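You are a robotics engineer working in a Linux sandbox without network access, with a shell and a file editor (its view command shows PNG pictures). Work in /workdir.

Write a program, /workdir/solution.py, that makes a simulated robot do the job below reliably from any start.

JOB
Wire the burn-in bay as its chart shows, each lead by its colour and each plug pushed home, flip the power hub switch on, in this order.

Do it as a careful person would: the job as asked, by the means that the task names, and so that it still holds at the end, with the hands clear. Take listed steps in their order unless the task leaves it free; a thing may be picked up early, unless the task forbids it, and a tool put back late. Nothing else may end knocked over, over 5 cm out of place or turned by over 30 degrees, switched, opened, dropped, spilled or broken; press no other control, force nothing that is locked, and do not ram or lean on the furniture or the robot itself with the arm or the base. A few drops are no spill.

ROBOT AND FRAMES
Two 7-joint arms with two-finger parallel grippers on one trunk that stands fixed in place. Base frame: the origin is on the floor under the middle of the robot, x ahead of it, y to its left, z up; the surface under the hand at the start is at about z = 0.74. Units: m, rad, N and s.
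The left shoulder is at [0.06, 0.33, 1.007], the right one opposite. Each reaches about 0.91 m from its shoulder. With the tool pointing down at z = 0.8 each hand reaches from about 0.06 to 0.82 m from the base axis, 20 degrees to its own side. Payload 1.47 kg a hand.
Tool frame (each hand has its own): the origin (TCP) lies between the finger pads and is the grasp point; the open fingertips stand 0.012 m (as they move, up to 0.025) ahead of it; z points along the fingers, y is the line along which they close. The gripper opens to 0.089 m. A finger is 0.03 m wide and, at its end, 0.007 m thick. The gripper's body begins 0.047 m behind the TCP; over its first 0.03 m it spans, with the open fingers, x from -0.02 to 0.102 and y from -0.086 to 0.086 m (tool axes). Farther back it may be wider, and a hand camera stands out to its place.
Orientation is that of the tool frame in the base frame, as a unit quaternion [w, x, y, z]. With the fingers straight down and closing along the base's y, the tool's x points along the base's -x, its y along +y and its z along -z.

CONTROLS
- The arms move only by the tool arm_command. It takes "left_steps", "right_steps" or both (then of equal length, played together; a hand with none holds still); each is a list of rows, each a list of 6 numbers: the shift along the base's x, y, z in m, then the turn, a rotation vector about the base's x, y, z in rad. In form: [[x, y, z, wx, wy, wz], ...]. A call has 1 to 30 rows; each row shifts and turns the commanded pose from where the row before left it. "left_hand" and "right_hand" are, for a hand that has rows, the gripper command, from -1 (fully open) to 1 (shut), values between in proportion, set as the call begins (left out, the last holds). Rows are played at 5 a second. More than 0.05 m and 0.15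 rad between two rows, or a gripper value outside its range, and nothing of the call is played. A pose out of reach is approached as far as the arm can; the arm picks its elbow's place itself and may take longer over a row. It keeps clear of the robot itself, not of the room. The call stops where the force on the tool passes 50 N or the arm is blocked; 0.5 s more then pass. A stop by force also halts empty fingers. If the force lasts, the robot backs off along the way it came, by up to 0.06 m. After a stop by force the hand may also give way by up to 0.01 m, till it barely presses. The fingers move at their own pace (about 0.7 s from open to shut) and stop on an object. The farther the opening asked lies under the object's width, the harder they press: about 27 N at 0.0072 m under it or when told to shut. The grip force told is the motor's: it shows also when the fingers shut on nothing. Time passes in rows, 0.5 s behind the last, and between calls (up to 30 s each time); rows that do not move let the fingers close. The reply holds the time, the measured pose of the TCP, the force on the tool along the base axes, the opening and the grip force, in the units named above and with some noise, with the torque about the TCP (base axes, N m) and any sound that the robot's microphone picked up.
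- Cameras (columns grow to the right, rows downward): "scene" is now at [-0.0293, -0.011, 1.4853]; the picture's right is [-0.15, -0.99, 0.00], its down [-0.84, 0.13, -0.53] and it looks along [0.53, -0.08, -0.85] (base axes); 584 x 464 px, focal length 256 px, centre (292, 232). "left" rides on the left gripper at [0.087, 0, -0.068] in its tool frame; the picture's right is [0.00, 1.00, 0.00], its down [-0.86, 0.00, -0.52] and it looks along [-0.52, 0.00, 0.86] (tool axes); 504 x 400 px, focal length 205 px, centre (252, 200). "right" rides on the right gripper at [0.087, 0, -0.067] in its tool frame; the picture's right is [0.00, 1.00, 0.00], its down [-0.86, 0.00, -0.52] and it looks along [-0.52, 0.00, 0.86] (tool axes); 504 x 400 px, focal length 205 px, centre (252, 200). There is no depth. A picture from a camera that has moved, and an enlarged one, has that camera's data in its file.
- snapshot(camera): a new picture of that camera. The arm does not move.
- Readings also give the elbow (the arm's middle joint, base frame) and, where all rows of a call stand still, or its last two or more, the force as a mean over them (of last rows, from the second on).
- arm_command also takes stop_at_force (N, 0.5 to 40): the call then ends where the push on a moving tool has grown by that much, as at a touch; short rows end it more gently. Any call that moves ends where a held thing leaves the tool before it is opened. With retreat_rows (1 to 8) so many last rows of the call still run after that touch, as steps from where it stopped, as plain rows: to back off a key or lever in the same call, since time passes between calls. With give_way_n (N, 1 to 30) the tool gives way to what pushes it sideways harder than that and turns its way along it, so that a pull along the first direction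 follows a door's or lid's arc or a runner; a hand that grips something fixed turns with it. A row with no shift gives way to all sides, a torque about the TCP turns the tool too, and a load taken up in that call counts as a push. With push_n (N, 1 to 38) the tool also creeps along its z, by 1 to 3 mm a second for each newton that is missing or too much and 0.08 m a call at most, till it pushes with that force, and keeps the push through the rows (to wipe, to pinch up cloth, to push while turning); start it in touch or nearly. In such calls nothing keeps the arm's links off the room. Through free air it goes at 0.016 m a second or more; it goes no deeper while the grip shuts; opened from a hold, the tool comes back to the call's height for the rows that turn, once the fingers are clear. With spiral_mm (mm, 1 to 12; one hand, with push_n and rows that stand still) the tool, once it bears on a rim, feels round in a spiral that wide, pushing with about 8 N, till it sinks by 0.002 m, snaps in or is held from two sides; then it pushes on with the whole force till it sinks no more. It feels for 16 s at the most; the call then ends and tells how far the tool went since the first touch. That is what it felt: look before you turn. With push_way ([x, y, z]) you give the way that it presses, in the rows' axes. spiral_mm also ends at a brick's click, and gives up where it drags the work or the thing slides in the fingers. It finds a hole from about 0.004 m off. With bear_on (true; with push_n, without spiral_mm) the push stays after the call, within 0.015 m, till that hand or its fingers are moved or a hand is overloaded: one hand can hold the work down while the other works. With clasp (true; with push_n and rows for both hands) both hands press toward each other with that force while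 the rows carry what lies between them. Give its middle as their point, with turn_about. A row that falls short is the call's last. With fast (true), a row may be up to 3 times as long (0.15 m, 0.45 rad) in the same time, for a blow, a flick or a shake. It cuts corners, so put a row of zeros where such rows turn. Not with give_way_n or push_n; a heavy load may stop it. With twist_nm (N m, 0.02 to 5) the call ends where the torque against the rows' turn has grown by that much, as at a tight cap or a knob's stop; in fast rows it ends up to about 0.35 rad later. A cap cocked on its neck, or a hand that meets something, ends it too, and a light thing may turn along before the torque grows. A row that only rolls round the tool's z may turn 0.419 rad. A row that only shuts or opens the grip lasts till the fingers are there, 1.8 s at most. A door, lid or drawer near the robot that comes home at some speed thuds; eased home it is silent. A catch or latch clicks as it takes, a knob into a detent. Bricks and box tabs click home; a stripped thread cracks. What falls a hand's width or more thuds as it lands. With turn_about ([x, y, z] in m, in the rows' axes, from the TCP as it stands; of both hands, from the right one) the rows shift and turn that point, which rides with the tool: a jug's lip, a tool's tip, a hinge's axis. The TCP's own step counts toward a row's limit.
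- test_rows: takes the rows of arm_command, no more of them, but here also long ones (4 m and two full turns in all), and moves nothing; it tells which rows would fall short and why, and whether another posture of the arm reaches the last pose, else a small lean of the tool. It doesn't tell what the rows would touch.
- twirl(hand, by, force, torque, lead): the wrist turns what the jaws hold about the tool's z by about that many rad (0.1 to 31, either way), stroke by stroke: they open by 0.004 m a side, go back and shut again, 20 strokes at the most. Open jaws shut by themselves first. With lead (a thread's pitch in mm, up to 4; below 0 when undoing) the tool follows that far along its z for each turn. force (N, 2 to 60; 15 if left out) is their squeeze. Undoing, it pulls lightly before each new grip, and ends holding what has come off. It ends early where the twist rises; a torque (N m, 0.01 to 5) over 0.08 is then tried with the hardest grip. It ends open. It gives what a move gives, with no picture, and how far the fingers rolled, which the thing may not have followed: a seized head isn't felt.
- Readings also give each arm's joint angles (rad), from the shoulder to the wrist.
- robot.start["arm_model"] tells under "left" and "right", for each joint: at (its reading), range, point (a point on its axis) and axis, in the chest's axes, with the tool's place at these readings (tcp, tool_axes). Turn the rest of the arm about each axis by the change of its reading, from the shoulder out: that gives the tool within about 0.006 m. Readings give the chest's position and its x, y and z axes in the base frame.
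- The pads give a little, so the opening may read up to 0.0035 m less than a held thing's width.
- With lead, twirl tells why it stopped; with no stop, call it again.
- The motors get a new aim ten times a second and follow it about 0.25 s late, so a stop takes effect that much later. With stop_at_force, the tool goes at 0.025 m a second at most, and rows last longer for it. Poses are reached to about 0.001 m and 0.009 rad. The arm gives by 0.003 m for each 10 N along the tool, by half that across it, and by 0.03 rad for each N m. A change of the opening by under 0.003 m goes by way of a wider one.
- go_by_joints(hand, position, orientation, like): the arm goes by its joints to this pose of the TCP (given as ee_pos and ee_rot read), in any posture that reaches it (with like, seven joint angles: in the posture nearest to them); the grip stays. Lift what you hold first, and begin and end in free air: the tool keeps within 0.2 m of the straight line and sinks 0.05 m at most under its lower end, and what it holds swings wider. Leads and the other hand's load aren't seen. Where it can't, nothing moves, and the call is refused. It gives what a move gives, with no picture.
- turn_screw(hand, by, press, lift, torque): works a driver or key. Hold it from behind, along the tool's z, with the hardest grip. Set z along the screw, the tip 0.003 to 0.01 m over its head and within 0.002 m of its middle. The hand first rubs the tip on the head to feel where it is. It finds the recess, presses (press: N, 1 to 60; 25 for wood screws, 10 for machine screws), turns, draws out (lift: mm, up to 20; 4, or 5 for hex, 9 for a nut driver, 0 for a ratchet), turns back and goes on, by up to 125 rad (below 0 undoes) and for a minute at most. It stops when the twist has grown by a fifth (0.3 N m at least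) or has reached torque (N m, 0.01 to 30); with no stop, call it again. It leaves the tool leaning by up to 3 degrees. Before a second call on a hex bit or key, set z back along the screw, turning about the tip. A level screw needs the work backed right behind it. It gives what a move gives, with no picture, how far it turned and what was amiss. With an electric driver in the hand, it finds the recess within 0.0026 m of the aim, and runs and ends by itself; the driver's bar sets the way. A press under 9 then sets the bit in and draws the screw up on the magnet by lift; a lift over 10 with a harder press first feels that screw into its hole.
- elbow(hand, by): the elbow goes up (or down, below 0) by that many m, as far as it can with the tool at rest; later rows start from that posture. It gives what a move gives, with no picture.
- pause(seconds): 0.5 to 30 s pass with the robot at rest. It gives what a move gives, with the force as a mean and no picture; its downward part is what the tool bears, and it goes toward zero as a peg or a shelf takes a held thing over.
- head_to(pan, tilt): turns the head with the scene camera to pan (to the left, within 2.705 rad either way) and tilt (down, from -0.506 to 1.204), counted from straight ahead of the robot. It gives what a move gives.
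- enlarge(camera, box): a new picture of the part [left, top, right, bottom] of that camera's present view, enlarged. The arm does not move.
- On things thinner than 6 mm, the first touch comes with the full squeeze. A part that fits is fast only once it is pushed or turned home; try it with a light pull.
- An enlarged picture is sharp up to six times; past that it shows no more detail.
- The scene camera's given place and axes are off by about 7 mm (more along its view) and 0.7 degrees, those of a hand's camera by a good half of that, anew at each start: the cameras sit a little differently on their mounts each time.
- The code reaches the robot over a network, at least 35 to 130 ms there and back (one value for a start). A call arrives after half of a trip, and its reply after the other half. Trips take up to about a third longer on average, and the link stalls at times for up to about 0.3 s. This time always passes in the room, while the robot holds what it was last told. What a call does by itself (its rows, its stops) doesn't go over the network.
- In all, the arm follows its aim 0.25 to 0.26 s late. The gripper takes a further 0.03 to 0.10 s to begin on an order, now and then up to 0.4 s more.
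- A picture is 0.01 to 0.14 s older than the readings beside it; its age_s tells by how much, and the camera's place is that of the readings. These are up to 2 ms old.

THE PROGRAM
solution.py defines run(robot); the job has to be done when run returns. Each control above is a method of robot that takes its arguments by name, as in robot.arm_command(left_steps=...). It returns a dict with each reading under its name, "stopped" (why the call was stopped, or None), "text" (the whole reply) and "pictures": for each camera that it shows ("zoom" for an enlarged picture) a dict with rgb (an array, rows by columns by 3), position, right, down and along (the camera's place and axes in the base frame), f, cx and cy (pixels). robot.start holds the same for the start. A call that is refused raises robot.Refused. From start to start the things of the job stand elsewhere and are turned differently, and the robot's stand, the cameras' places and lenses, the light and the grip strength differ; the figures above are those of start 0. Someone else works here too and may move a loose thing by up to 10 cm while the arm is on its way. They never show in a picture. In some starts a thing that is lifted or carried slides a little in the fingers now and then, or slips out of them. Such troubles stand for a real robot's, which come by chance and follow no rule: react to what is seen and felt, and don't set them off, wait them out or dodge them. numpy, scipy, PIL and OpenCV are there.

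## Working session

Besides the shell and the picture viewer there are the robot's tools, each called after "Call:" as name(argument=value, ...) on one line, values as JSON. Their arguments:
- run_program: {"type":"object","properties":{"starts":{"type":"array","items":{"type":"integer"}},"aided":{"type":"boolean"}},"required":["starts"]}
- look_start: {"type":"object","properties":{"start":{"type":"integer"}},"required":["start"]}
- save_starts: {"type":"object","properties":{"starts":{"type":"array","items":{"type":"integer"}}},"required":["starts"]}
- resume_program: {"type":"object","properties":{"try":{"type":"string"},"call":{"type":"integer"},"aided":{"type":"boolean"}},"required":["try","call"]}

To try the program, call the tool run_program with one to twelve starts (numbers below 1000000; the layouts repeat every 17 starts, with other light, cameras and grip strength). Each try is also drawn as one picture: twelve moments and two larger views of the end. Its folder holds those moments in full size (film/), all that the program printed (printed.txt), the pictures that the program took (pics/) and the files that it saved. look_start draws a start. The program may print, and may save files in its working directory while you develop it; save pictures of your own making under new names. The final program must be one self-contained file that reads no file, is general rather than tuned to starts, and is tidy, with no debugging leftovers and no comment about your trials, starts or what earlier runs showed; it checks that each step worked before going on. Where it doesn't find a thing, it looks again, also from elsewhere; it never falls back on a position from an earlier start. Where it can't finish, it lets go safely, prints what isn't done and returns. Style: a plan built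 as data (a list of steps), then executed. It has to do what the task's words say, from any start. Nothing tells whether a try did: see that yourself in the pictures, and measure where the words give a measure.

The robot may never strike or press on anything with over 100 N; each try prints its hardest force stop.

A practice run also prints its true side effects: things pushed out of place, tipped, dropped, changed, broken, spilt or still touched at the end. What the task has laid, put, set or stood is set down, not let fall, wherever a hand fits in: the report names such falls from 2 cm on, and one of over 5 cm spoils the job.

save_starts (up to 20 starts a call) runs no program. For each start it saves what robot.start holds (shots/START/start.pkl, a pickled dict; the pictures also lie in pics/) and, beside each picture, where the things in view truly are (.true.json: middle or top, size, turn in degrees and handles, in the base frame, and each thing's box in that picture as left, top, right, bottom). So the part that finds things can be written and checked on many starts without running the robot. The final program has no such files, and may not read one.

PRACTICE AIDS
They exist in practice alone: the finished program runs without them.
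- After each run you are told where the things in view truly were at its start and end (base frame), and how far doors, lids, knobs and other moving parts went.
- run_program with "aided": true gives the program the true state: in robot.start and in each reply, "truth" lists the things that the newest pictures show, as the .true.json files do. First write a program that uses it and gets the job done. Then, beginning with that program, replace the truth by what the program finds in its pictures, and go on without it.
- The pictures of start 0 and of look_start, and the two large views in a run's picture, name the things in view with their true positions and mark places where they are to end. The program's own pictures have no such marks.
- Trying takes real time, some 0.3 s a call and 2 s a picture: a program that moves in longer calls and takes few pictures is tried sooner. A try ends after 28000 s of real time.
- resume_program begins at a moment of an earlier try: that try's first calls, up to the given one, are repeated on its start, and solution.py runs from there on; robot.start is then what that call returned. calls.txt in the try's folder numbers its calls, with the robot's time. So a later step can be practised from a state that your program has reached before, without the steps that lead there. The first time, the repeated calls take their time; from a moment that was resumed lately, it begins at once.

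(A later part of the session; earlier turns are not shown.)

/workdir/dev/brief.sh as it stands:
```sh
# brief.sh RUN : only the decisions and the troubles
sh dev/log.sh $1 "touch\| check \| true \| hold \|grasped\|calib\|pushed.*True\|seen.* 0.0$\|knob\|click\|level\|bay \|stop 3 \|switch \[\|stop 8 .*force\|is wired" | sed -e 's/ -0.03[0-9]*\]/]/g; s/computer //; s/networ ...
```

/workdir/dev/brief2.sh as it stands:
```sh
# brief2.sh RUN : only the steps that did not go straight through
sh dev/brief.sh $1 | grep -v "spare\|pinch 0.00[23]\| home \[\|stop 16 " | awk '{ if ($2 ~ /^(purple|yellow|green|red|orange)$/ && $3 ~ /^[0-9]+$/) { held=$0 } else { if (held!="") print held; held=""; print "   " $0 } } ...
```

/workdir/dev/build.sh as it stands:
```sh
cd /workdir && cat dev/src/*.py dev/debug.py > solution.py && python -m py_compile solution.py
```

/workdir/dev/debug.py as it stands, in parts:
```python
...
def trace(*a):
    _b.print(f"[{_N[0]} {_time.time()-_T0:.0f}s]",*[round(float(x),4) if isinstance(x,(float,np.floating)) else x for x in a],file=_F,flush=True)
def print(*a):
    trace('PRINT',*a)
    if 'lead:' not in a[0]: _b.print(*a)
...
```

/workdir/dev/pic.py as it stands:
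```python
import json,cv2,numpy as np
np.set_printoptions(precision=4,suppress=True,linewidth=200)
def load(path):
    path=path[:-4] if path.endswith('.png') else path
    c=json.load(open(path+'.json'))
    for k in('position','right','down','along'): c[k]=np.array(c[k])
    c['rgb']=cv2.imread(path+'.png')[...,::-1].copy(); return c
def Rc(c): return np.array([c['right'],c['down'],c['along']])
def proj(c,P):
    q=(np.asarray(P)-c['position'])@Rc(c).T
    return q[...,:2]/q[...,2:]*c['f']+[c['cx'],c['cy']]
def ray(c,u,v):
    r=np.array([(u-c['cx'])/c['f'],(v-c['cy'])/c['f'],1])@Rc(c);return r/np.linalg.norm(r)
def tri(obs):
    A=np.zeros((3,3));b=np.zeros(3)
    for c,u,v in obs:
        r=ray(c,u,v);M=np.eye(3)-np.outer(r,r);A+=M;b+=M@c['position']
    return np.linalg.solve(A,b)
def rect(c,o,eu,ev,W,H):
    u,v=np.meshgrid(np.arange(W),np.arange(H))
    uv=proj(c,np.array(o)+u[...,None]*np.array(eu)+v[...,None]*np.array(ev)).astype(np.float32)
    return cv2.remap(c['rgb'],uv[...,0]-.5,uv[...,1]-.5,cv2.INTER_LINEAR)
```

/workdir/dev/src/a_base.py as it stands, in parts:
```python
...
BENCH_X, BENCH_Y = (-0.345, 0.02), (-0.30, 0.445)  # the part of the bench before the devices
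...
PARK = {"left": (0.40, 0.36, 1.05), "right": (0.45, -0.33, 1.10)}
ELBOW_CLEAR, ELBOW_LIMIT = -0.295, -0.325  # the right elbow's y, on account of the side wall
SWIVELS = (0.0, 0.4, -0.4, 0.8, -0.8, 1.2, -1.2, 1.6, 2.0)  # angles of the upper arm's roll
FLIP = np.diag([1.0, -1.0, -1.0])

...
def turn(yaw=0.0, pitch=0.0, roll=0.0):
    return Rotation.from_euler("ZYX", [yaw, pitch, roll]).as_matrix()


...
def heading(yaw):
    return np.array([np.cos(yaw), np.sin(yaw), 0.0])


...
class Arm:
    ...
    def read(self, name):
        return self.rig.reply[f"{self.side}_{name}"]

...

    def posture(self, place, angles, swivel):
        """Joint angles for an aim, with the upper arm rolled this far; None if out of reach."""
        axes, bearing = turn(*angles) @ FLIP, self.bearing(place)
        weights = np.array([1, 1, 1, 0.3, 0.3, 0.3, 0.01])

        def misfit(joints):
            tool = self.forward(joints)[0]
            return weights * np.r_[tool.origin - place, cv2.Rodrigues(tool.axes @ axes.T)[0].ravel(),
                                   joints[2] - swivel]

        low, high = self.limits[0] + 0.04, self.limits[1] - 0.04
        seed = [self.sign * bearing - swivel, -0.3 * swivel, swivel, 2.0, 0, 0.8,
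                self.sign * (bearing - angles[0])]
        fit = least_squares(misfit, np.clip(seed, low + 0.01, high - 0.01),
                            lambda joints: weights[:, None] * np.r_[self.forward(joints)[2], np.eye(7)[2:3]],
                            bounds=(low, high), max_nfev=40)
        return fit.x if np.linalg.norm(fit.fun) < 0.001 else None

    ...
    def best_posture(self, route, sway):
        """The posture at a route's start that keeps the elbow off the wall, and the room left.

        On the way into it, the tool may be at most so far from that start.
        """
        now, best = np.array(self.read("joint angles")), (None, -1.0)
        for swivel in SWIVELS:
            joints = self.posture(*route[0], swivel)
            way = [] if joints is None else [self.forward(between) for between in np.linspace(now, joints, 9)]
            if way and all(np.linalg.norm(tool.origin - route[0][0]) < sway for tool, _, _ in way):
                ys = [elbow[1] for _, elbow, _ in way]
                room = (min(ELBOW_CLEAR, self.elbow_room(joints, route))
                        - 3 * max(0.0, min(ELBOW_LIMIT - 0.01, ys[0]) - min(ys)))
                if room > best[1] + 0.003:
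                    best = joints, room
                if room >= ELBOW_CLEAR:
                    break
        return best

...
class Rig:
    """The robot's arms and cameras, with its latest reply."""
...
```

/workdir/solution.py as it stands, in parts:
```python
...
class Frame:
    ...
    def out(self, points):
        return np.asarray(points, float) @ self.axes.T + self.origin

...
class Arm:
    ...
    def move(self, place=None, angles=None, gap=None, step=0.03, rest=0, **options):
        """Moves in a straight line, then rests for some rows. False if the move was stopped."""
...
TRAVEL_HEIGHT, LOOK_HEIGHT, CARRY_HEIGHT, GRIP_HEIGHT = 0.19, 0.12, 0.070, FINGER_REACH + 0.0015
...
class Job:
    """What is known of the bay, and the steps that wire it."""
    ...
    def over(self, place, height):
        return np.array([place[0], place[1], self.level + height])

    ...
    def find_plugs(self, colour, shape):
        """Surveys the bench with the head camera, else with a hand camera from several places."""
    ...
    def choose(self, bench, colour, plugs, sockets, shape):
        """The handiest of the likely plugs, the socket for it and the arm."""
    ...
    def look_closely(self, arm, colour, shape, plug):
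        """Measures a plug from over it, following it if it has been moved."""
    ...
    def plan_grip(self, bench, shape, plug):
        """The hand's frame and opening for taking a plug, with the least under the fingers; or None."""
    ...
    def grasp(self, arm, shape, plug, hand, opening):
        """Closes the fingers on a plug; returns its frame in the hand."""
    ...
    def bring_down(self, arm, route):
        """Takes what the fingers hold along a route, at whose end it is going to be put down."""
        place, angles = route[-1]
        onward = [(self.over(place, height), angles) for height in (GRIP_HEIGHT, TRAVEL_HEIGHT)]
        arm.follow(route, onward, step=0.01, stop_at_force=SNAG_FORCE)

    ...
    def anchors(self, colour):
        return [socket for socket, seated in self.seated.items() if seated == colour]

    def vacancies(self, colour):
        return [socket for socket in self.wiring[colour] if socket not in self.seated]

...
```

View /workdir/dev/g.png

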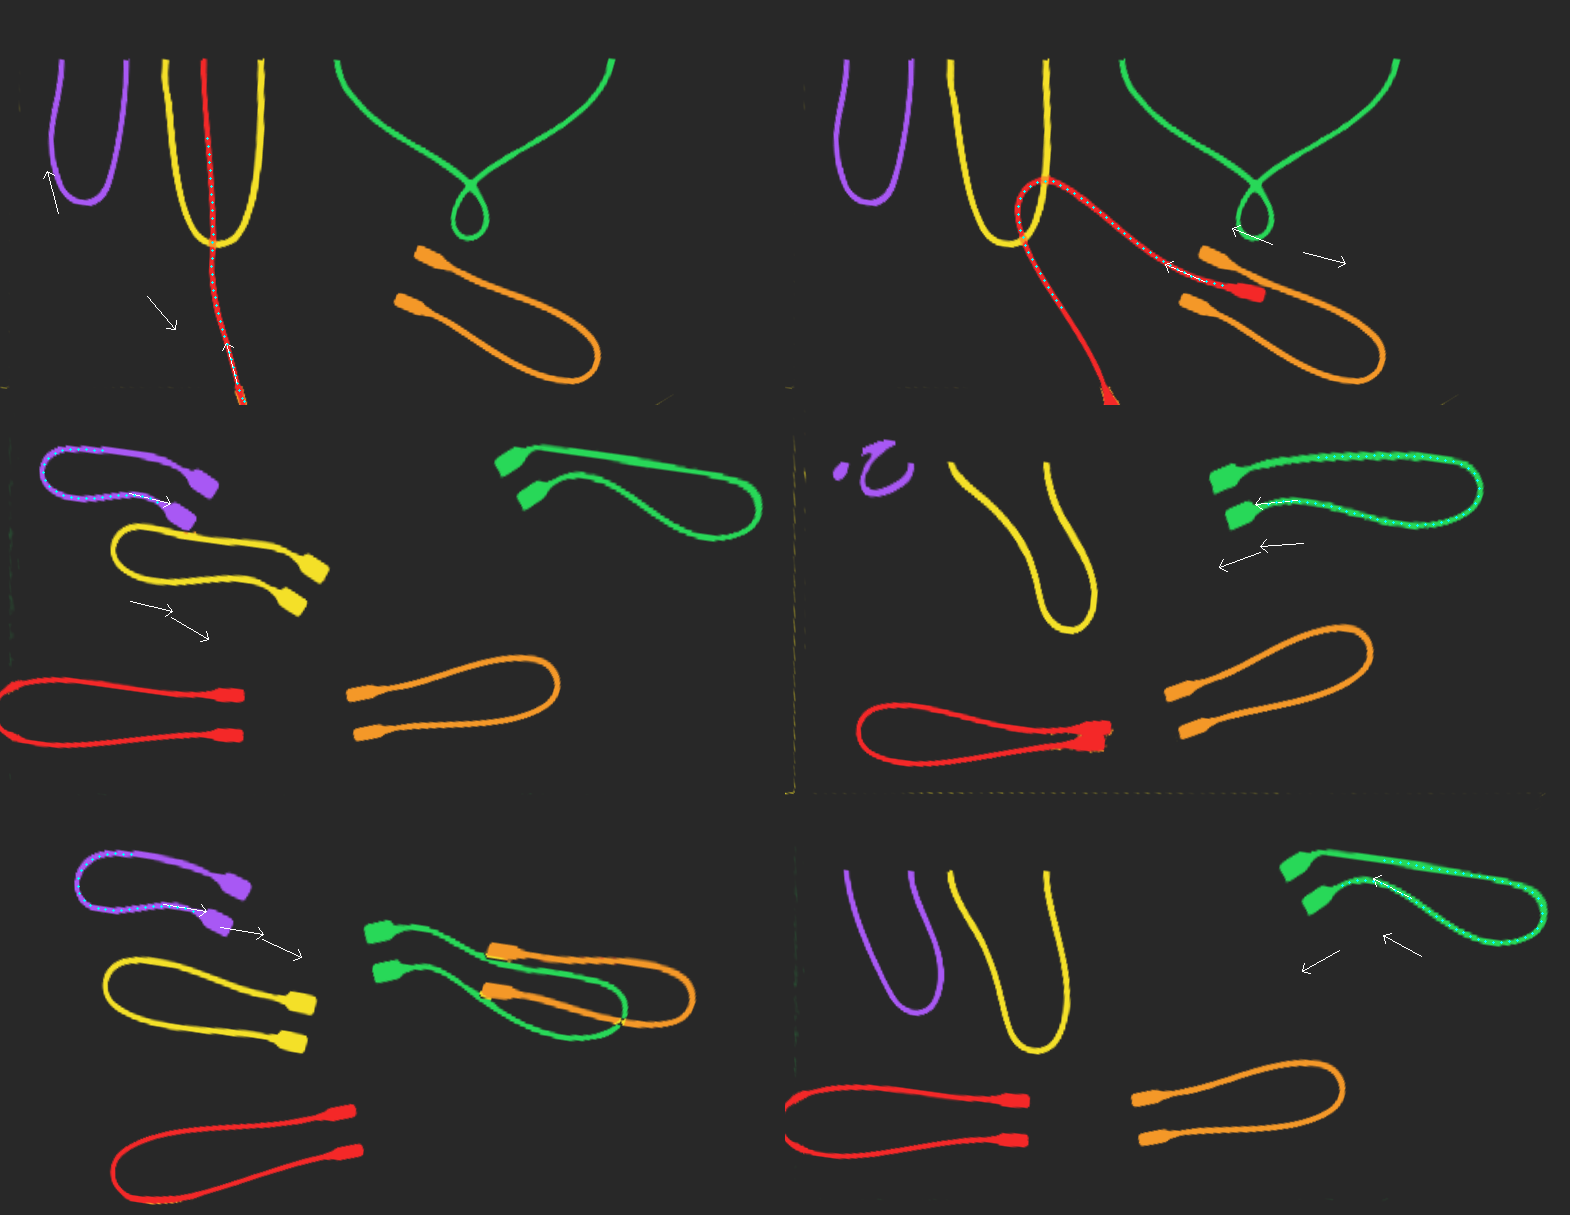

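```bash
cd /workdir && cat > dev/p6.py <<'EOF'

_fetch = Job.fetch
_DONE = set()
def _forced(self, arm, colour, shape, *a):
    _fetch(self, arm, colour, shape, *a)
    if colour not in _DONE and len(self.anchors(colour)) == 1:
        _DONE.add(colour)
        bench, plugs = self.find_plugs(colour, shape)
        plug, socket, arm = self.choose(bench, colour, plugs, self.vacancies(colour), shape)
        close, seen = self.look_closely(arm, colour, shape, plug)
        grip = self.plan_grip(close, shape, seen)
        if not grip: trace("NO GRIP"); return
        self.grasp(arm, shape, seen, *grip)
        along = self.anchors(colour)[0].along
        yaw = np.pi * np.sign(arm.angles[0]) * 0.8
        trace("HANG", colour, self.anchors(colour)[0].name, arm.side)
        y = np.clip(along, 0.0, 0.2)
        route = [(self.over(arm.place, CARRY_HEIGHT), arm.angles)] + [(self.over(self.bay.out([x, y, 0]), h), np.array([yaw, 0, 0])) for x, h in ((-0.3, CARRY_HEIGHT), (-0.385, CARRY_HEIGHT), (-0.385, 0.03))]
        self.bring_down(arm, route)
        arm.move(gap=0.03, rest=4)
Job.fetch = _forced
PLAN = [s for s in PLAN if not any(w in s.name for w in ("purple", "yellow", "orange", "check", "switch"))]
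EOF
cat dev/src/*.py dev/debug.py dev/p6.py > solution.py && python -m py_compile solution.py
```

```text
(no output)
```

Call:
run_program(starts=[45,43,50], aided=true)

```text
start 45: the program ran to its end; ended at 571 s after 273 calls; force stops 0; side effects: none; picture: runs/026_start45/film.png
truly, at the start (base frame, m): purple usb lead middle [0.462, 0.062, 0.742]; purple plug middle [0.46, -0.036, 0.744], turned -162.0 degrees; purple plug middle [0.498, -0.024, 0.744], turned -163.0 degrees; yellow network lead middle [0.415, 0.153, 0.743]; yellow plug middle [0.38, 0.041, 0.746], turned 172.0 degrees; yellow plug middle [0.419, 0.035, 0.746], turned 172.0 degrees; green network lead middle [0.518, -0.372, 0.743]; green plug middle [0.476, -0.231, 0.746], turned 9.0 degrees; green plug middle [0.516, -0.224, 0.746], turned 9.0 degrees; red power lead middle [0.288, 0.139, 0.743]; red plug middle [0.299, 0.004, 0.746], turned -167.0 degrees; red plug middle [0.338, 0.013, 0.746], turned -167.0 degrees; orange power lead middle [0.322, -0.241, 0.743]; orange plug middle [0.33, -0.125, 0.746], turned -14.0 degrees; orange plug middle [0.368, -0.135, 0.746], turned -14.0 degrees; power hub switch middle [0.647, -0.172, 0.813], slid to 0.0 (shut 0.0, open 0.016)
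truly, at the end (base frame, m): purple usb lead middle [0.463, 0.062, 0.742]; purple plug middle [0.46, -0.036, 0.744], turned -162.0 degrees; purple plug middle [0.498, -0.024, 0.744], turned -163.0 degrees; yellow network lead middle [0.419, 0.136, 0.743]; yellow plug middle [0.38, 0.04, 0.746], turned 174.0 degrees; yellow plug middle [0.427, 0.005, 0.746], turned -177.0 degrees; green network lead middle [0.488, -0.202, 0.765]; green plug middle [0.582, -0.05, 0.778], turned -90.0 degrees; green plug middle [0.582, -0.314, 0.778], turned -91.0 degrees; red power lead middle [0.484, -0.026, 0.758]; red plug middle [0.581, -0.142, 0.779], turned -90.0 degrees; red plug middle [0.581, 0.077, 0.778], turned -90.0 degrees; orange power lead middle [0.324, -0.24, 0.743]; orange plug middle [0.33, -0.125, 0.746], turned -14.0 degrees; orange plug middle [0.372, -0.132, 0.746], turned -13.0 degrees; power hub switch middle [0.647, -0.172, 0.813], slid to 0.0 (shut 0.0, open 0.016)
truly, parts that move: power hub switch slides from 0 (shut) to 16 (open) mm: 0 at the start, 0 to 0 on the way, 0 at the end
The bay is wired and the power hub is on.

start 43: the program ran to its end; ended at 478 s after 233 calls; force stops 0; side effects: none; picture: runs/026_start43/film.png
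truly, at the start (base frame, m): purple usb lead middle [0.529, 0.117, 0.742]; purple plug middle [0.542, 0.022, 0.744], turned -160.0 degrees; purple plug middle [0.58, 0.035, 0.744], turned -160.0 degrees; yellow network lead middle [0.387, 0.002, 0.743]; yellow plug middle [0.377, -0.115, 0.746], turned -175.0 degrees; yellow plug middle [0.417, -0.113, 0.746], turned -175.0 degrees; green network lead middle [0.562, -0.213, 0.743]; green plug middle [0.575, -0.066, 0.746], turned -13.0 degrees; green plug middle [0.614, -0.074, 0.746], turned -13.0 degrees; red power lead middle [0.347, 0.13, 0.743]; red plug middle [0.33, -0.004, 0.746], turned -179.0 degrees; red plug middle [0.37, -0.004, 0.746], turned -179.0 degrees; orange power lead middle [0.408, -0.316, 0.743]; orange plug middle [0.348, -0.216, 0.746], turned 21.0 degrees; orange plug middle [0.386, -0.202, 0.746], turned 21.0 degrees; power hub switch middle [0.697, -0.222, 0.813], slid to 0.0 (shut 0.0, open 0.016)
truly, at the end (base frame, m): purple usb lead middle [0.529, 0.117, 0.742]; purple plug middle [0.542, 0.022, 0.744], turned -160.0 degrees; purple plug middle [0.58, 0.035, 0.744], turned -160.0 degrees; yellow network lead middle [0.387, 0.002, 0.743]; yellow plug middle [0.377, -0.115, 0.746], turned -175.0 degrees; yellow plug middle [0.417, -0.113, 0.746], turned -175.0 degrees; green network lead middle [0.527, -0.233, 0.758]; green plug middle [0.632, -0.364, 0.778], turned -90.0 degrees; green plug middle [0.632, -0.1, 0.779], turned -90.0 degrees; red power lead middle [0.527, -0.082, 0.762]; red plug middle [0.631, 0.027, 0.778], turned -90.0 degrees; red plug middle [0.631, -0.192, 0.779], turned -90.0 degrees; orange power lead middle [0.336, -0.337, 0.743]; orange plug middle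 [0.366, -0.226, 0.746], turned -22.0 degrees; orange plug middle [0.387, -0.235, 0.746], turned -21.0 degrees; parts bin middle [0.69, 0.45, 0.802], turned -90.0 degrees
truly, parts that move: power hub switch slides from 0 (shut) to 16 (open) mm: 0 at the start, 0 to 0 on the way, 0 at the end
The bay is wired and the power hub is on.

start 50: the program ran to its end; ended at 677 s after 343 calls; force stops 0; side effects: none; picture: runs/026_start50/film.png
truly, at the start (base frame, m): purple usb lead middle [0.574, 0.098, 0.742]; purple plug middle [0.544, 0.019, 0.744], turned 150.0 degrees; purple plug middle [0.579, -0.001, 0.744], turned 150.0 degrees; yellow network lead middle [0.38, 0.022, 0.743]; yellow plug middle [0.369, -0.096, 0.746], turned -176.0 degrees; yellow plug middle [0.409, -0.093, 0.746], turned -176.0 degrees; green network lead middle [0.406, -0.246, 0.743]; green plug middle [0.464, -0.11, 0.746], turned -31.0 degrees; green plug middle [0.498, -0.131, 0.746], turned -31.0 degrees; red power lead middle [0.267, 0.087, 0.741]; red plug middle [0.29, -0.047, 0.746], turned -162.0 degrees; red plug middle [0.328, -0.034, 0.746], turned -162.0 degrees; orange power lead middle [0.33, -0.301, 0.744]; orange plug middle [0.302, -0.188, 0.746], turned 5.0 degrees; orange plug middle [0.341, -0.186, 0.746], turned 2.0 degrees; power hub switch middle [0.647, -0.222, 0.813], slid to 0.0 (shut 0.0, open 0.016)
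truly, at the end (base frame, m): purple usb lead middle [0.574, 0.098, 0.742]; purple plug middle [0.544, 0.019, 0.744], turned 150.0 degrees; purple plug middle [0.579, -0.001, 0.744], turned 150.0 degrees; yellow network lead middle [0.383, 0.015, 0.743]; yellow plug middle [0.369, -0.096, 0.746], turned -175.0 degrees; yellow plug middle [0.404, -0.106, 0.746], turned -180.0 degrees; green network lead middle [0.452, -0.228, 0.758]; green plug middle [0.582, -0.1, 0.778], turned -90.0 degrees; green plug middle [0.581, -0.364, 0.778], turned -90.0 degrees; red power lead middle [0.488, -0.089, 0.757]; red plug middle [0.581, -0.192, 0.778], turned -90.0 degrees; red plug middle [0.581, 0.027, 0.778], turned -90.0 degrees; orange power lead middle [0.299, -0.298, 0.743]; orange plug middle [0.303, -0.184, 0.746], turned -14.0 degrees; orange plug middle [0.339, -0.188, 0.746], turned -9.0 degrees; power hub switch middle [0.647, -0.222, 0.813], slid to 0.0 (shut 0.0, open 0.016)
truly, parts that move: power hub switch slides from 0 (shut) to 16 (open) mm: 0 at the start, 0 to 0 on the way, 0 at the end
The bay is wired and the power hub is on.
```

```bash
cd /workdir && sh dev/build.sh; for s in 45 43 50; do echo "== $s"; sh dev/brief2.sh 026_start$s; done | cut -c1-140
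```

```text
== 45
52 green 3 [-0.077 -0.034] 95.1 white NET right 0
   85 HANG green white NET right
   90 ELBOW arm_command [-0.108 -0.368 1.251] [0.21 -0.181 0.809]
   91 ELBOW arm_command [-0.031 -0.353 1.289] [0.21 -0.18 0.77]
   92 ELBOW arm_command [-0.031 -0.353 1.289] [0.21 -0.18 0.77]
   93 stop 4.0 r8 the arm was blocked (forearm on something outside); the com
   93 TEXT the right forearm leant on something, up to 57 N
   93 ELBOW arm_command [-0.119 -0.383 1.234] [0.208 -0.182 0.832]
   94 ELBOW arm_command [-0.035 -0.346 1.29 ] [0.209 -0.181 0.769]
   95 ELBOW arm_command [-0.034 -0.349 1.289] [0.209 -0.181 0.77 ]
   96 stop 4.0 r8 the arm was blocked (forearm on something outside); the com
   96 TEXT the right forearm leant on something, up to 59 N
   96 ELBOW arm_command [-0.131 -0.38 1.231] [0.207 -0.183 0.841]
   97 ELBOW arm_command [-0.029 -0.346 1.288] [0.21 -0.18 0.77]
   98 ELBOW arm_command [-0.029 -0.346 1.288] [0.209 -0.18 0.77 ]
   99 stop 4.0 r9 the arm was blocked (forearm on something outside); the com
   99 TEXT the right forearm leant on something, up to 59 N
   99 ELBOW arm_command [-0.131 -0.386 1.229] [0.209 -0.182 0.857]
   100 stop 5.0 r1 the arm was blocked (forearm on something outside); the com
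   100 TEXT the right forearm leant on something, up to 19 N
   100 ELBOW arm_command [-0.124 -0.395 1.231] [0.209 -0.183 0.857]
   101 TEXT the right forearm leant on something, up to 12 N
   101 ELBOW arm_command [-0.122 -0.393 1.234] [0.21 -0.183 0.857]
   102 STOPPED arm_command r2 the arm was blocked (forearm on something outside)
   102 TEXT the right forearm leant on something, up to 52 N
   102 ELBOW arm_command [-0.135 -0.385 1.223] [0.209 -0.184 0.866]
104 green 1 [-0.485 -0.003] 139.9 switch 3 right 0
   104 tow 0.194 False [-0.334 -0.129] -34.2 left [-0.18 -0.01] -34.2755
123 green 2 [-0.367 -0.04] 175.1 switch 3 right 0
   123 tow 0.09 True [-0.273 -0.046] -4.8 right [-0.24 0.02] -72.3981
   135 stop 4 r2 force
168 red 3 [-0.251 0.179] -74.8 black 12 V left 0
   201 HANG red black 12 V right
210 red 1 [-0.472 0.215] -156.4 hub A right 0
   210 tow 0.15 False [-0.333 0.274] 20.1 left [-0.16 0.41] 20.1555
   219 stop 5.0 r19 force
   220 stop 4 r8 force
227 red 2 [-0.41 0.339] -158.8 hub A right 0
   227 tow 0.082 False [-0.33 0.366] 7.7 left [-0.2 0.38] 7.7585
   239 stop 4 r2 force
== 43
49 green 2 [-0.064 0.176] 74.8 white NET right 0
   49 tow 0.106 True [-0.05 0.059] 83.1 right [-0.12 0.11] 83.1866
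   55 stop 5 r5 force
   61 stop 4 r2 force
68 green 3 [-0.051 0.21] 59.8 white NET right 0
   74 stop 5 r5 force
   101 HANG green white NET right
111 green 2 [-0.405 0.01] 147.5 switch 3 right 0
   111 tow 0.082 False [-0.333 -0.035] -27.6 right [-0.18 -0.1] -27.6491
   117 stop 5 r5 force
   120 ELBOW arm_command [0.142 -0.376 1.291] [0.464 -0.331 0.796]
159 red 4 [-0.314 0.211] -90.1 black 12 V left 0
   185 red lead: the hand did not get there
186 red 2 [-0.27 0.194] -135.1 hub A right 0
   186 tow 0.086 True [-0.206 0.257] 41.5 right [-0.2 0.26] 86.5024
== 50
49 green 2 [-0.09 0.109] 60.0 white NET right 0
   82 HANG green white NET right
   86 stop 5.0 r8 the arm was blocked (forearm on something outside); the com
   86 TEXT the right forearm leant on something, up to 31 N
   86 ELBOW arm_command [-0.072 -0.431 1.256] [0.236 -0.231 0.811]
   87 TEXT the right forearm leant on something, up to 15 N
   87 ELBOW arm_command [-0.07 -0.432 1.252] [0.236 -0.23 0.811]
   88 stop 4.0 r2 the arm was blocked (forearm on something outside); the com
   88 TEXT the right forearm leant on something, up to 85 N
   88 ELBOW arm_command [-0.085 -0.421 1.252] [0.234 -0.234 0.814]
   89 ELBOW arm_command [-0.074 -0.413 1.261] [0.237 -0.23 0.81 ]
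   90 ELBOW arm_command [-0.074 -0.413 1.261] [0.237 -0.23 0.81 ]
   91 stop 4.0 r5 the arm was blocked (forearm on something outside); the com
   91 TEXT the right forearm leant on something, up to 71 N
   91 ELBOW arm_command [-0.109 -0.421 1.231] [0.235 -0.232 0.851]
   92 ELBOW arm_command [-0.076 -0.402 1.259] [0.235 -0.231 0.811]
   93 ELBOW arm_command [-0.076 -0.402 1.259] [0.235 -0.231 0.811]
   94 ELBOW arm_command [-0.11 -0.427 1.231] [0.235 -0.231 0.86 ]
   95 STOPPED arm_command r3 the arm was blocked
   95 TEXT the right forearm leant on something, up to 68 N
   95 ELBOW arm_command [-0.133 -0.421 1.215] [0.236 -0.232 0.901]
97 green 1 [-0.483 0.006] 138.2 switch 3 right 0
   97 tow 0.27 False [-0.269 -0.158] -10.4 right [-0.16 -0.22] -10.4276
   100 green lead: the cable is not where it was
103 green 1 [-0.484 0.005] 138.8 switch 3 right 1
   103 tow 0.286 False [-0.253 -0.159] 3.9 right [-0.16 -0.22] 3.9047
   106 green lead: the cable is not where it was
109 green 1 [-0.484 0.005] 138.8 switch 3 right 2
   109 tow 0.27 False [-0.269 -0.158] -10.4 right [-0.16 -0.22] -10.4276
   112 green lead: the cable is not where it was
115 green 1 [-0.484 0.005] 138.8 switch 3 right 3
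   115 tow 0.302 False [-0.238 -0.156] 14.885 right [-0.16 -0.22] 14.885
   118 green lead: the cable is not where it was
121 green 1 [-0.486 0.004] 139.4 switch 3 right 4
   121 tow 0.286 False [-0.253 -0.159] 3.9 right [-0.16 -0.22] 3.9008
   124 green lead: the cable is not where it was
127 green 1 [-0.485 0.005] 138.8 switch 3 right 5
   127 tow 0.318 False [-0.222 -0.151] 13.4 right [-0.16 -0.19] 13.4506
   138 ELBOW arm_command [0.123 -0.346 1.296] [0.434 -0.421 0.796]
   146 ELBOW arm_command [0.077 -0.347 1.304] [0.436 -0.42 0.861]
   147 ELBOW arm_command [0.039 -0.351 1.301] [0.436 -0.421 0.929]
149 green 2 [-0.475 -0.049] 139.4 switch 3 right 0
   149 tow 0.194 False [-0.324 -0.173] -28.566 right [-0.16 0.02] -28.566
   155 stop 5 r5 force
   156 pinch 0.0018 [0.276 -0.396 0.767] 0.2223 -31.6266
164 green 2 [-0.109 -0.132] 30.0 switch 3 right 0
   167 green lead: no plug lies where one seemed to
170 green 2 [-0.469 -0.038] 136.5 switch 3 right 1
   170 tow 0.214 False [-0.307 -0.18] -31.9 right [-0.16 0.05] -31.9081
   179 ELBOW arm_command [0.153 -0.349 1.288] [0.436 -0.181 0.798]
191 green 5 [-0.025 -0.053] 30.0 switch 3 right 0
   191 tow 0.054 True [-0.074 -0.083] 29.6 right [-0.14 -0.07] 29.6046
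238 red 3 [-0.262 0.182] -69.9 black 12 V left 0
   271 HANG red black 12 V right
280 red 1 [-0.48 0.224] -160.436 hub A right 0
   280 tow 0.158 False [-0.33 0.276] 14.8 left [-0.16 0.41] 14.8832
   289 stop 5.0 r19 force
297 red 2 [-0.413 0.364] -166.187 hub A right 0
   297 tow 0.082 False [-0.33 0.382] 5.2 left [-0.2 0.41] 5.2187
```

```bash
cd /workdir
for f in runs/017_*/trace.txt runs/021_*/trace.txt runs/023_*/trace.txt runs/025_*/trace.txt; do b=$(grep -o "bay \[.*" $f | awk '{print $3,$4}' | head -1); grep -h "ELBOW\|leant" $f | sed "s|^|$(basename $(dirname $f)) $(grep -o 'bay \[.*' $f | tr -d '[' | awk '{printf "%d",$3}') |" | cut -c1-140; done; echo; grep -h spare runs/02[135]_*/trace.txt | awk '{print $4,$5}' | sort -n -k2 | head -20; grep -c spare runs/023_*/trace.txt | tr '\n' ' '; cat dev/t_elbow4.py
```

```text
017_start4 -179 [263 636s] ELBOW go_by_joints [-0.037 -0.361  1.289] [ 0.243 -0.061  0.93 ]
021_start21 -180 [320 771s] ELBOW go_by_joints [-0.031 -0.36   1.286] [ 0.243 -0.061  0.93 ]
023_start38 -180 [251 572s] ELBOW go_by_joints [-0.037 -0.361  1.285] [ 0.242 -0.061  0.93 ]
025_start37 -180 [552 1404s] ELBOW go_by_joints [-0.036 -0.348  1.288] [ 0.289 -0.103  0.929]
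025_start37 -180 [555 1408s] ELBOW arm_command [-0.043 -0.352  1.285] [ 0.287 -0.105  0.93 ]
025_start46 -180 [669 1619s] ELBOW go_by_joints [-0.018 -0.366  1.293] [ 0.234 -0.047  0.93 ]
025_start46 -180 [672 1622s] ELBOW arm_command [-0.021 -0.367  1.291] [ 0.234 -0.048  0.931]

-0.4197 -0.4796
-0.416 -0.462
-0.3811 -0.4429
-0.3533 -0.4338
-0.43 -0.4192
-0.3392 -0.3747
-0.3347 -0.3591
-0.3338 -0.3405
-0.3623 -0.3402
-0.3557 -0.3399
-0.3392 -0.3397
-0.3401 -0.3381
-0.3406 -0.3358
-0.3345 -0.3348
-0.3348 -0.3348
-0.3345 -0.3347
-0.3513 -0.3343
-0.3336 -0.3337
-0.3346 -0.3337
-0.3336 -0.3336
runs/023_start34/trace.txt:4 runs/023_start36/trace.txt:7 runs/023_start38/trace.txt:7 runs/023_start39/trace.txt:3 runs/023_start40/trace.txt:10 runs/023_start41/trace.txt:5 runs/023_start42/trace.txt:4 runs/023_start43/trace.txt:1 runs/023_start44/trace.txt:6 runs/023_start48/trace.txt:4 runs/023_start49/trace.txt:3 runs/023_start50/trace.txt:3 exec(open('/workdir/dev/env.py').read())
def trace(*a): LOG.append(a)
class R:
    Refused=KeyError
    def __init__(s): s.start=pickle.load(open('/workdir/shots/14/start.pkl','rb'));s.r=dict(s.start);s.ys=[];s.dev=0
    def put(s,q):
        t,e,_=arm.forward(q);s.r=dict(s.r);s.r['right_joint angles']=q;s.r['right_elbow']=e;s.r['right_ee_pos']=t.origin;s.r['stopped']=None;s.r['text']='';s.ys.append(e[1]);return t.origin
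    def go_by_joints(s,hand,position,orientation,like):
        q0=np.array(s.r['right_joint angles']);p=[s.put(q) for q in np.linspace(q0,like,12)]
        if np.linalg.norm(p[0]-p[-1])<0.01: s.dev=max(s.dev,np.linalg.norm(p-p[0],axis=1).max());s.dz=min(s.dz,(p-p[0])[:,2].min())
        return s.r
    def arm_command(s,right_steps,**k):
        q=np.array(s.r['right_joint angles'])
        for row in np.repeat(right_steps,3,0)/3:
            q=q+np.linalg.pinv(arm.forward(q)[2],0.003)@row;s.put(q)
        return s.r
r=R();rig=Rig(r);arm=rig.arms['right'];r.dz=0;arm.park()
np.set_printoptions(precision=2)
PK=Counter();rng=np.random.default_rng(0);lo=[];hi=[];n=0;devs=[];t0=time.time()
for i in range(120):
    while 1:
        p=np.array([rng.uniform(.22,.58),rng.uniform(-.42,0.1),.767]);yaw=rng.uniform(-2,3.3)
        d=np.linalg.norm((p-arm.shoulder)[:2])
        if arm.reaches(p,yaw):break
    face=max(rng.choice([.545,.595,.645]),p[0]+.05);sy=rng.choice([-.351,-.351,-.218,-.05,0.02])
    r.ys=[];r.dev=r.dz=0;LOG=[]
    if not arm.travel(p+[0,0,.163],[yaw,0,0],[p]): print('NONE',p,yaw);continue
    arm.move(p);A=arm.angles;Z=np.zeros(3);up=p+[0,0,.043];st=np.array([face-.11,sy,.8]);home=np.array([face-.018,sy,.8])
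    onward=[(home,Z),(home+[0,0,.13],Z)]
    arm.follow([(up,A),((up+st)/2,A/2),(st,Z)],onward,step=0.01)
    for a in onward: arm.move(*a)
    arm.park();PK[tuple(np.round(arm.read('joint angles')[:3],1))]+=1
    lo.append(min(r.ys));hi.append(max(r.ys));n+=len(LOG);devs.append((r.dev,r.dz))
    if lo[-1]<-.34: print(p[:2],'d %.2f yaw %.1f'%(d,yaw),round(face,3),sy,round(lo[-1],3),np.argmin(r.ys),len(r.ys),[np.round(l[1:],2) for l in LOG])
np.set_printoptions(precision=3)
print(np.percentile(lo,[0,2,10,50]),np.percentile(hi,[50,90,100]),n,np.percentile(devs,[0,10,50,90,100],axis=0).T,(time.time()-t0)/300,arm.read('joint angles'),arm.read('elbow'))
print(PK)
```

```bash
cd /workdir && grep -h "spare\|HANG\|ELBOW" runs/026_start50/trace.txt runs/026_start45/trace.txt | cut -c1-120 | head -30; cat > dev/t_room.py <<'EOF'
exec(open('/workdir/dev/env.py').read())
def trace(*a): pass
class R:
    start=pickle.load(open('/workdir/shots/14/start.pkl','rb'))
rig=Rig(R());arm=rig.arms['right']
q,_=arm.best_posture([(np.array(PARK['right']),np.zeros(3))],np.inf);rig.reply=dict(rig.reply);rig.reply['right_joint angles']=q
print(arm.limits,q)
ws=np.array([-2.8,-2.6,-2.4,-2.2,-2.0,-1.5,0,1.5,2.4,2.8])
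print(' '*16,ws)
for d in (0.22,0.25,0.28,0.32,0.4,0.55):
  for b in (-0.5,0,0.5,0.9,1.2):
    p=arm.shoulder+d*heading(b);p[2]=0.767
    if p[0]<0.2 or p[1]<-0.5: continue
    row=[]
    for w in ws:
        A=np.array([b+w,0,0]);q,room=arm.best_posture([(p+[0,0,0.163],A),(p,A)],np.inf)
        up=arm.posture(p,A,q[2]) if q is not None else None
        row.append(int(-1000*room))
    print(d,b,p[:2].round(2),row,None if up is None else up[3].round(2))
EOF
python dev/t_room.py
```

```text
[82 164s] HANG green white computer NET right
[83 168s] spare -0.4832 -0.4434
[85 185s] spare -0.4909 -0.3654
[86 191s] ELBOW arm_command [-0.072 -0.431  1.256] [ 0.236 -0.231  0.811]
[87 193s] ELBOW arm_command [-0.07  -0.432  1.252] [ 0.236 -0.23   0.811]
[88 196s] ELBOW arm_command [-0.085 -0.421  1.252] [ 0.234 -0.234  0.814]
[89 197s] ELBOW arm_command [-0.074 -0.413  1.261] [ 0.237 -0.23   0.81 ]
[90 199s] ELBOW arm_command [-0.074 -0.413  1.261] [ 0.237 -0.23   0.81 ]
[91 201s] ELBOW arm_command [-0.109 -0.421  1.231] [ 0.235 -0.232  0.851]
[92 202s] ELBOW arm_command [-0.076 -0.402  1.259] [ 0.235 -0.231  0.811]
[93 203s] ELBOW arm_command [-0.076 -0.402  1.259] [ 0.235 -0.231  0.811]
[94 205s] ELBOW arm_command [-0.11  -0.427  1.231] [ 0.235 -0.231  0.86 ]
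[95 206s] ELBOW arm_command [-0.133 -0.421  1.215] [ 0.236 -0.232  0.901]
[131 255s] spare -0.3331 -0.3218
[136 267s] spare -0.3544 -0.346
[138 276s] ELBOW arm_command [ 0.123 -0.346  1.296] [ 0.434 -0.421  0.796]
[138 276s] spare -0.3479 -0.3394
[140 280s] spare -0.3368 -0.3368
[141 283s] spare -0.3539 -0.3546
[146 307s] ELBOW arm_command [ 0.077 -0.347  1.304] [ 0.436 -0.42   0.861]
[147 308s] ELBOW arm_command [ 0.039 -0.351  1.301] [ 0.436 -0.421  0.929]
[178 369s] spare -0.4933 -0.295
[179 390s] ELBOW arm_command [ 0.153 -0.349  1.288] [ 0.436 -0.181  0.798]
[179 390s] spare -0.4531 -0.295
[182 400s] spare -0.3468 -0.3133
[195 438s] spare -0.3304 -0.295
[203 465s] spare -0.3852 -0.2974
[271 642s] HANG red black computer 12 V right
[85 156s] HANG green white computer NET right
[86 160s] spare -0.4184 -0.3986
[[-3.0543 -2.0246 -3.0543 -0.0524 -3.0543 -1.6581 -3.0543]
 [ 3.0543  2.0595  3.0543  3.1591  3.0543  3.1067  3.0543]] [-0.4884 -0.3226  0.4     1.9576  0.1243  1.4834 -0.1179]
                 [-2.8 -2.6 -2.4 -2.2 -2.  -1.5  0.   1.5  2.4  2.8]
0.22 -0.5 [ 0.25 -0.44] [295, 295, 295, 295, 295, 295, 295, 295, 295, 316] None
0.22 0 [ 0.28 -0.33] [295, 295, 295, 295, 295, 295, 295, 295, 313, 356] None
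0.22 0.5 [ 0.25 -0.22] [295, 295, 295, 295, 295, 295, 295, 295, 363, 706] None
0.25 -0.5 [ 0.28 -0.45] [295, 295, 295, 295, 295, 295, 295, 295, 295, 309] 3.02
0.25 0 [ 0.31 -0.33] [295, 295, 295, 295, 295, 295, 295, 295, 295, 329] 3.02
0.25 0.5 [ 0.28 -0.21] [295, 295, 295, 295, 295, 295, 295, 295, 295, 638] 3.02
0.25 0.9 [ 0.22 -0.13] [295, 295, 295, 295, 295, 295, 295, 295, 348, 844] 3.02
0.28 -0.5 [ 0.31 -0.46] [295, 295, 295, 295, 295, 295, 295, 295, 295, 299] 2.92
0.28 0 [ 0.34 -0.33] [295, 295, 295, 295, 295, 295, 295, 295, 295, 299] 2.92
0.28 0.5 [ 0.31 -0.2 ] [295, 295, 295, 295, 295, 295, 295, 295, 295, 330] 2.92
0.28 0.9 [ 0.23 -0.11] [325, 325, 325, 325, 325, 325, 326, 326, 328, 546] 2.92
0.32 -0.5 [ 0.34 -0.48] [344, 344, 344, 344, 344, 344, 344, 344, 344, 344] 2.79
0.32 0 [ 0.38 -0.33] [329, 329, 329, 329, 329, 329, 329, 329, 329, 329] 2.79
0.32 0.5 [ 0.34 -0.18] [316, 316, 316, 316, 316, 316, 316, 316, 316, 316] 2.79
0.32 0.9 [ 0.26 -0.08] [428, 428, 428, 428, 428, 428, 428, 428, 428, 428] 2.79
0.4 0 [ 0.46 -0.33] [295, 295, 295, 295, 295, 295, 295, 295, 295, 329] 2.51
0.4 0.5 [ 0.41 -0.14] [295, 295, 295, 295, 295, 295, 295, 295, 295, 310] 2.5
0.4 0.9 [ 0.31 -0.02] [295, 295, 295, 295, 295, 295, 295, 295, 295, 317] 2.5
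0.4 1.2 [0.2  0.04] [295, 295, 295, 295, 295, 295, 295, 295, 295, 323] 2.5
0.55 0 [ 0.61 -0.33] [295, 295, 295, 295, 295, 295, 295, 295, 295, 295] None
0.55 0.5 [ 0.54 -0.07] [295, 295, 295, 295, 295, 295, 295, 295, 295, 295] 1.91
0.55 0.9 [0.4 0.1] [295, 295, 295, 295, 295, 295, 295, 295, 295, 295] 1.91
0.55 1.2 [0.26 0.18] [295, 295, 295, 295, 295, 295, 295, 295, 295, 295] 1.91
```

```bash
cd /workdir && time python dev/t_elbow4.py | tail -22 | cut -c1-200; python - <<'EOF'
def sub(f, old, new):
    s = open(f).read()
    assert s.count(old) == 1, (f, old, s.count(old))
    open(f, 'w').write(s.replace(old, new))
A = '/workdir/dev/src/a_base.py'
sub(A, "SWIVELS = (0.0, 0.4, -0.4, 0.8, -0.8, 1.2, -1.2, 1.6, 2.0)  # angles of the upper arm's roll\n",
 """# Postures to try: the joint that is set, and the upper arm's lean and roll (joints 1 and 2).
POSTURES = ([(2, -0.3 * roll, roll) for roll in (0.0, 0.4, -0.4, 0.8, -0.8, 1.2, -1.2, 1.6, 2.0)]
            + [(1, lean, -1.5 * np.sign(lean)) for lean in (-0.3, 0.3, -0.5, 0.5, -0.7)])
""")
sub(A, '''    def posture(self, place, angles, swivel):
        """Joint angles for an aim, with the upper arm rolled this far; None if out of reach."""
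        axes, bearing = turn(*angles) @ FLIP, self.bearing(place)
''', '''    def posture(self, place, angles, fixed, lean, roll):
        """Joint angles for an aim, with one joint of the upper arm fixed; None if out of reach."""
        axes, bearing = turn(*angles) @ FLIP, self.bearing(place)
        seed = [self.sign * bearing - roll, lean, roll, 2.0, 0, 0.8, self.sign * (bearing - angles[0])]
''')
sub(A, "joints[2] - swivel]", "joints[fixed] - seed[fixed]]")
sub(A, '''        seed = [self.sign * bearing - swivel, -0.3 * swivel, swivel, 2.0, 0, 0.8,
                self.sign * (bearing - angles[0])]
''', '')
sub(A, "np.eye(7)[2:3]]", "np.eye(7)[[fixed]]]")
sub(A, '''        for swivel in SWIVELS:
            joints = self.posture(*route[0], swivel)
''', '''        for posture in POSTURES:
            joints = self.posture(*route[0], *posture)
''')
EOF
sed -i 's/up=arm.posture(p,A,q\[2\])/up=arm.posture(p,A,2,q[1],q[2])/' dev/t_room.py; python dev/t_room.py;  time python dev/t_elbow4.py | tail -22 | cut -c1-200
```

```text
[ 0.29 -0.12] d 0.31 yaw 1.2 0.645 0.02 -0.345 11 174 []
[ 0.28 -0.07] d 0.34 yaw -0.3 0.545 -0.05 -0.346 11 132 []
[ 0.25 -0.05] d 0.34 yaw 2.2 0.645 -0.05 -0.355 11 174 []
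[ 0.22 -0.03] d 0.34 yaw 2.5 0.545 -0.351 -0.364 11 216 [array([-0.33, -0.33]), array([-0.35, -0.3 ])]
[ 0.48 -0.38] d 0.42 yaw -0.1 0.595 -0.218 -0.343 29 144 [array([-0.34, -0.31])]
[-0.364 -0.345 -0.336 -0.322] [-0.173 -0.062 -0.039] 48 [[ 0.     0.     0.     0.007  0.023]
 [-0.021 -0.004  0.     0.     0.   ]] 0.22841031710306803 [-0.488 -0.323  0.4    1.958  0.124  1.483 -0.118] [ 0.028 -0.29   1.3  ]
Counter({(np.float64(-0.5), np.float64(-0.3), np.float64(0.4)): 120})
[[-3.0543 -2.0246 -3.0543 -0.0524 -3.0543 -1.6581 -3.0543]
 [ 3.0543  2.0595  3.0543  3.1591  3.0543  3.1067  3.0543]] [-0.4884 -0.3226  0.4     1.9576  0.1243  1.4834 -0.1179]
                 [-2.8 -2.6 -2.4 -2.2 -2.  -1.5  0.   1.5  2.4  2.8]
0.22 -0.5 [ 0.25 -0.44] [295, 295, 295, 295, 295, 295, 295, 295, 295, 316] None
0.22 0 [ 0.28 -0.33] [295, 295, 295, 295, 295, 295, 295, 295, 313, 356] None
0.22 0.5 [ 0.25 -0.22] [295, 295, 295, 295, 295, 295, 295, 295, 363, 706] None
0.25 -0.5 [ 0.28 -0.45] [295, 295, 295, 295, 295, 295, 295, 295, 295, 309] 3.02
0.25 0 [ 0.31 -0.33] [295, 295, 295, 295, 295, 295, 295, 295, 295, 329] 3.02
0.25 0.5 [ 0.28 -0.21] [295, 295, 295, 295, 295, 295, 295, 295, 295, 638] 3.02
0.25 0.9 [ 0.22 -0.13] [295, 295, 295, 295, 295, 295, 295, 295, 348, 844] 3.02
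0.28 -0.5 [ 0.31 -0.46] [295, 295, 295, 295, 295, 295, 295, 295, 295, 299] 2.92
0.28 0 [ 0.34 -0.33] [295, 295, 295, 295, 295, 295, 295, 295, 295, 299] 2.92
0.28 0.5 [ 0.31 -0.2 ] [295, 295, 295, 295, 295, 295, 295, 295, 295, 330] 2.92
0.28 0.9 [ 0.23 -0.11] [325, 325, 325, 325, 325, 325, 326, 326, 328, 546] 2.92
0.32 -0.5 [ 0.34 -0.48] [336, 336, 336, 336, 336, 336, 336, 336, 336, 336] 2.79
0.32 0 [ 0.38 -0.33] [320, 320, 320, 320, 320, 320, 320, 320, 320, 320] 2.79
0.32 0.5 [ 0.34 -0.18] [316, 316, 316, 316, 316, 316, 316, 316, 316, 316] 2.79
0.32 0.9 [ 0.26 -0.08] [424, 424, 424, 424, 424, 424, 424, 424, 424, 428] 2.79
0.4 0 [ 0.46 -0.33] [295, 295, 295, 295, 295, 295, 295, 295, 295, 329] 2.51
0.4 0.5 [ 0.41 -0.14] [295, 295, 295, 295, 295, 295, 295, 295, 295, 310] 2.5
0.4 0.9 [ 0.31 -0.02] [295, 295, 295, 295, 295, 295, 295, 295, 295, 317] 2.5
0.4 1.2 [0.2  0.04] [295, 295, 295, 295, 295, 295, 295, 295, 295, 323] 2.5
0.55 0 [ 0.61 -0.33] [295, 295, 295, 295, 295, 295, 295, 295, 295, 295] None
0.55 0.5 [ 0.54 -0.07] [295, 295, 295, 295, 295, 295, 295, 295, 295, 295] 1.91
0.55 0.9 [0.4 0.1] [295, 295, 295, 295, 295, 295, 295, 295, 295, 295] 1.91
0.55 1.2 [0.26 0.18] [295, 295, 295, 295, 295, 295, 295, 295, 295, 295] 1.91
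[ 0.29 -0.12] d 0.31 yaw 1.2 0.645 0.02 -0.345 11 174 []
[ 0.28 -0.07] d 0.34 yaw -0.3 0.545 -0.05 -0.346 11 132 []
[-0.346 -0.336 -0.334 -0.314] [-0.152 -0.062 -0.039] 36 [[ 0.     0.     0.     0.007  0.023]
 [-0.021 -0.001  0.     0.     0.   ]] 0.29641509691874185 [-0.488 -0.323  0.4    1.958  0.124  1.483 -0.118] [ 0.028 -0.29   1.3  ]
Counter({(np.float64(-0.5), np.float64(-0.3), np.float64(0.4)): 115, (np.float64(2.0), np.float64(0.5), np.float64(-2.3)): 5})
real	1m10.074s
user	1m8.855s
sys	0m0.165s

real	1m30.922s
user	1m23.854s
sys	0m0.264s
```

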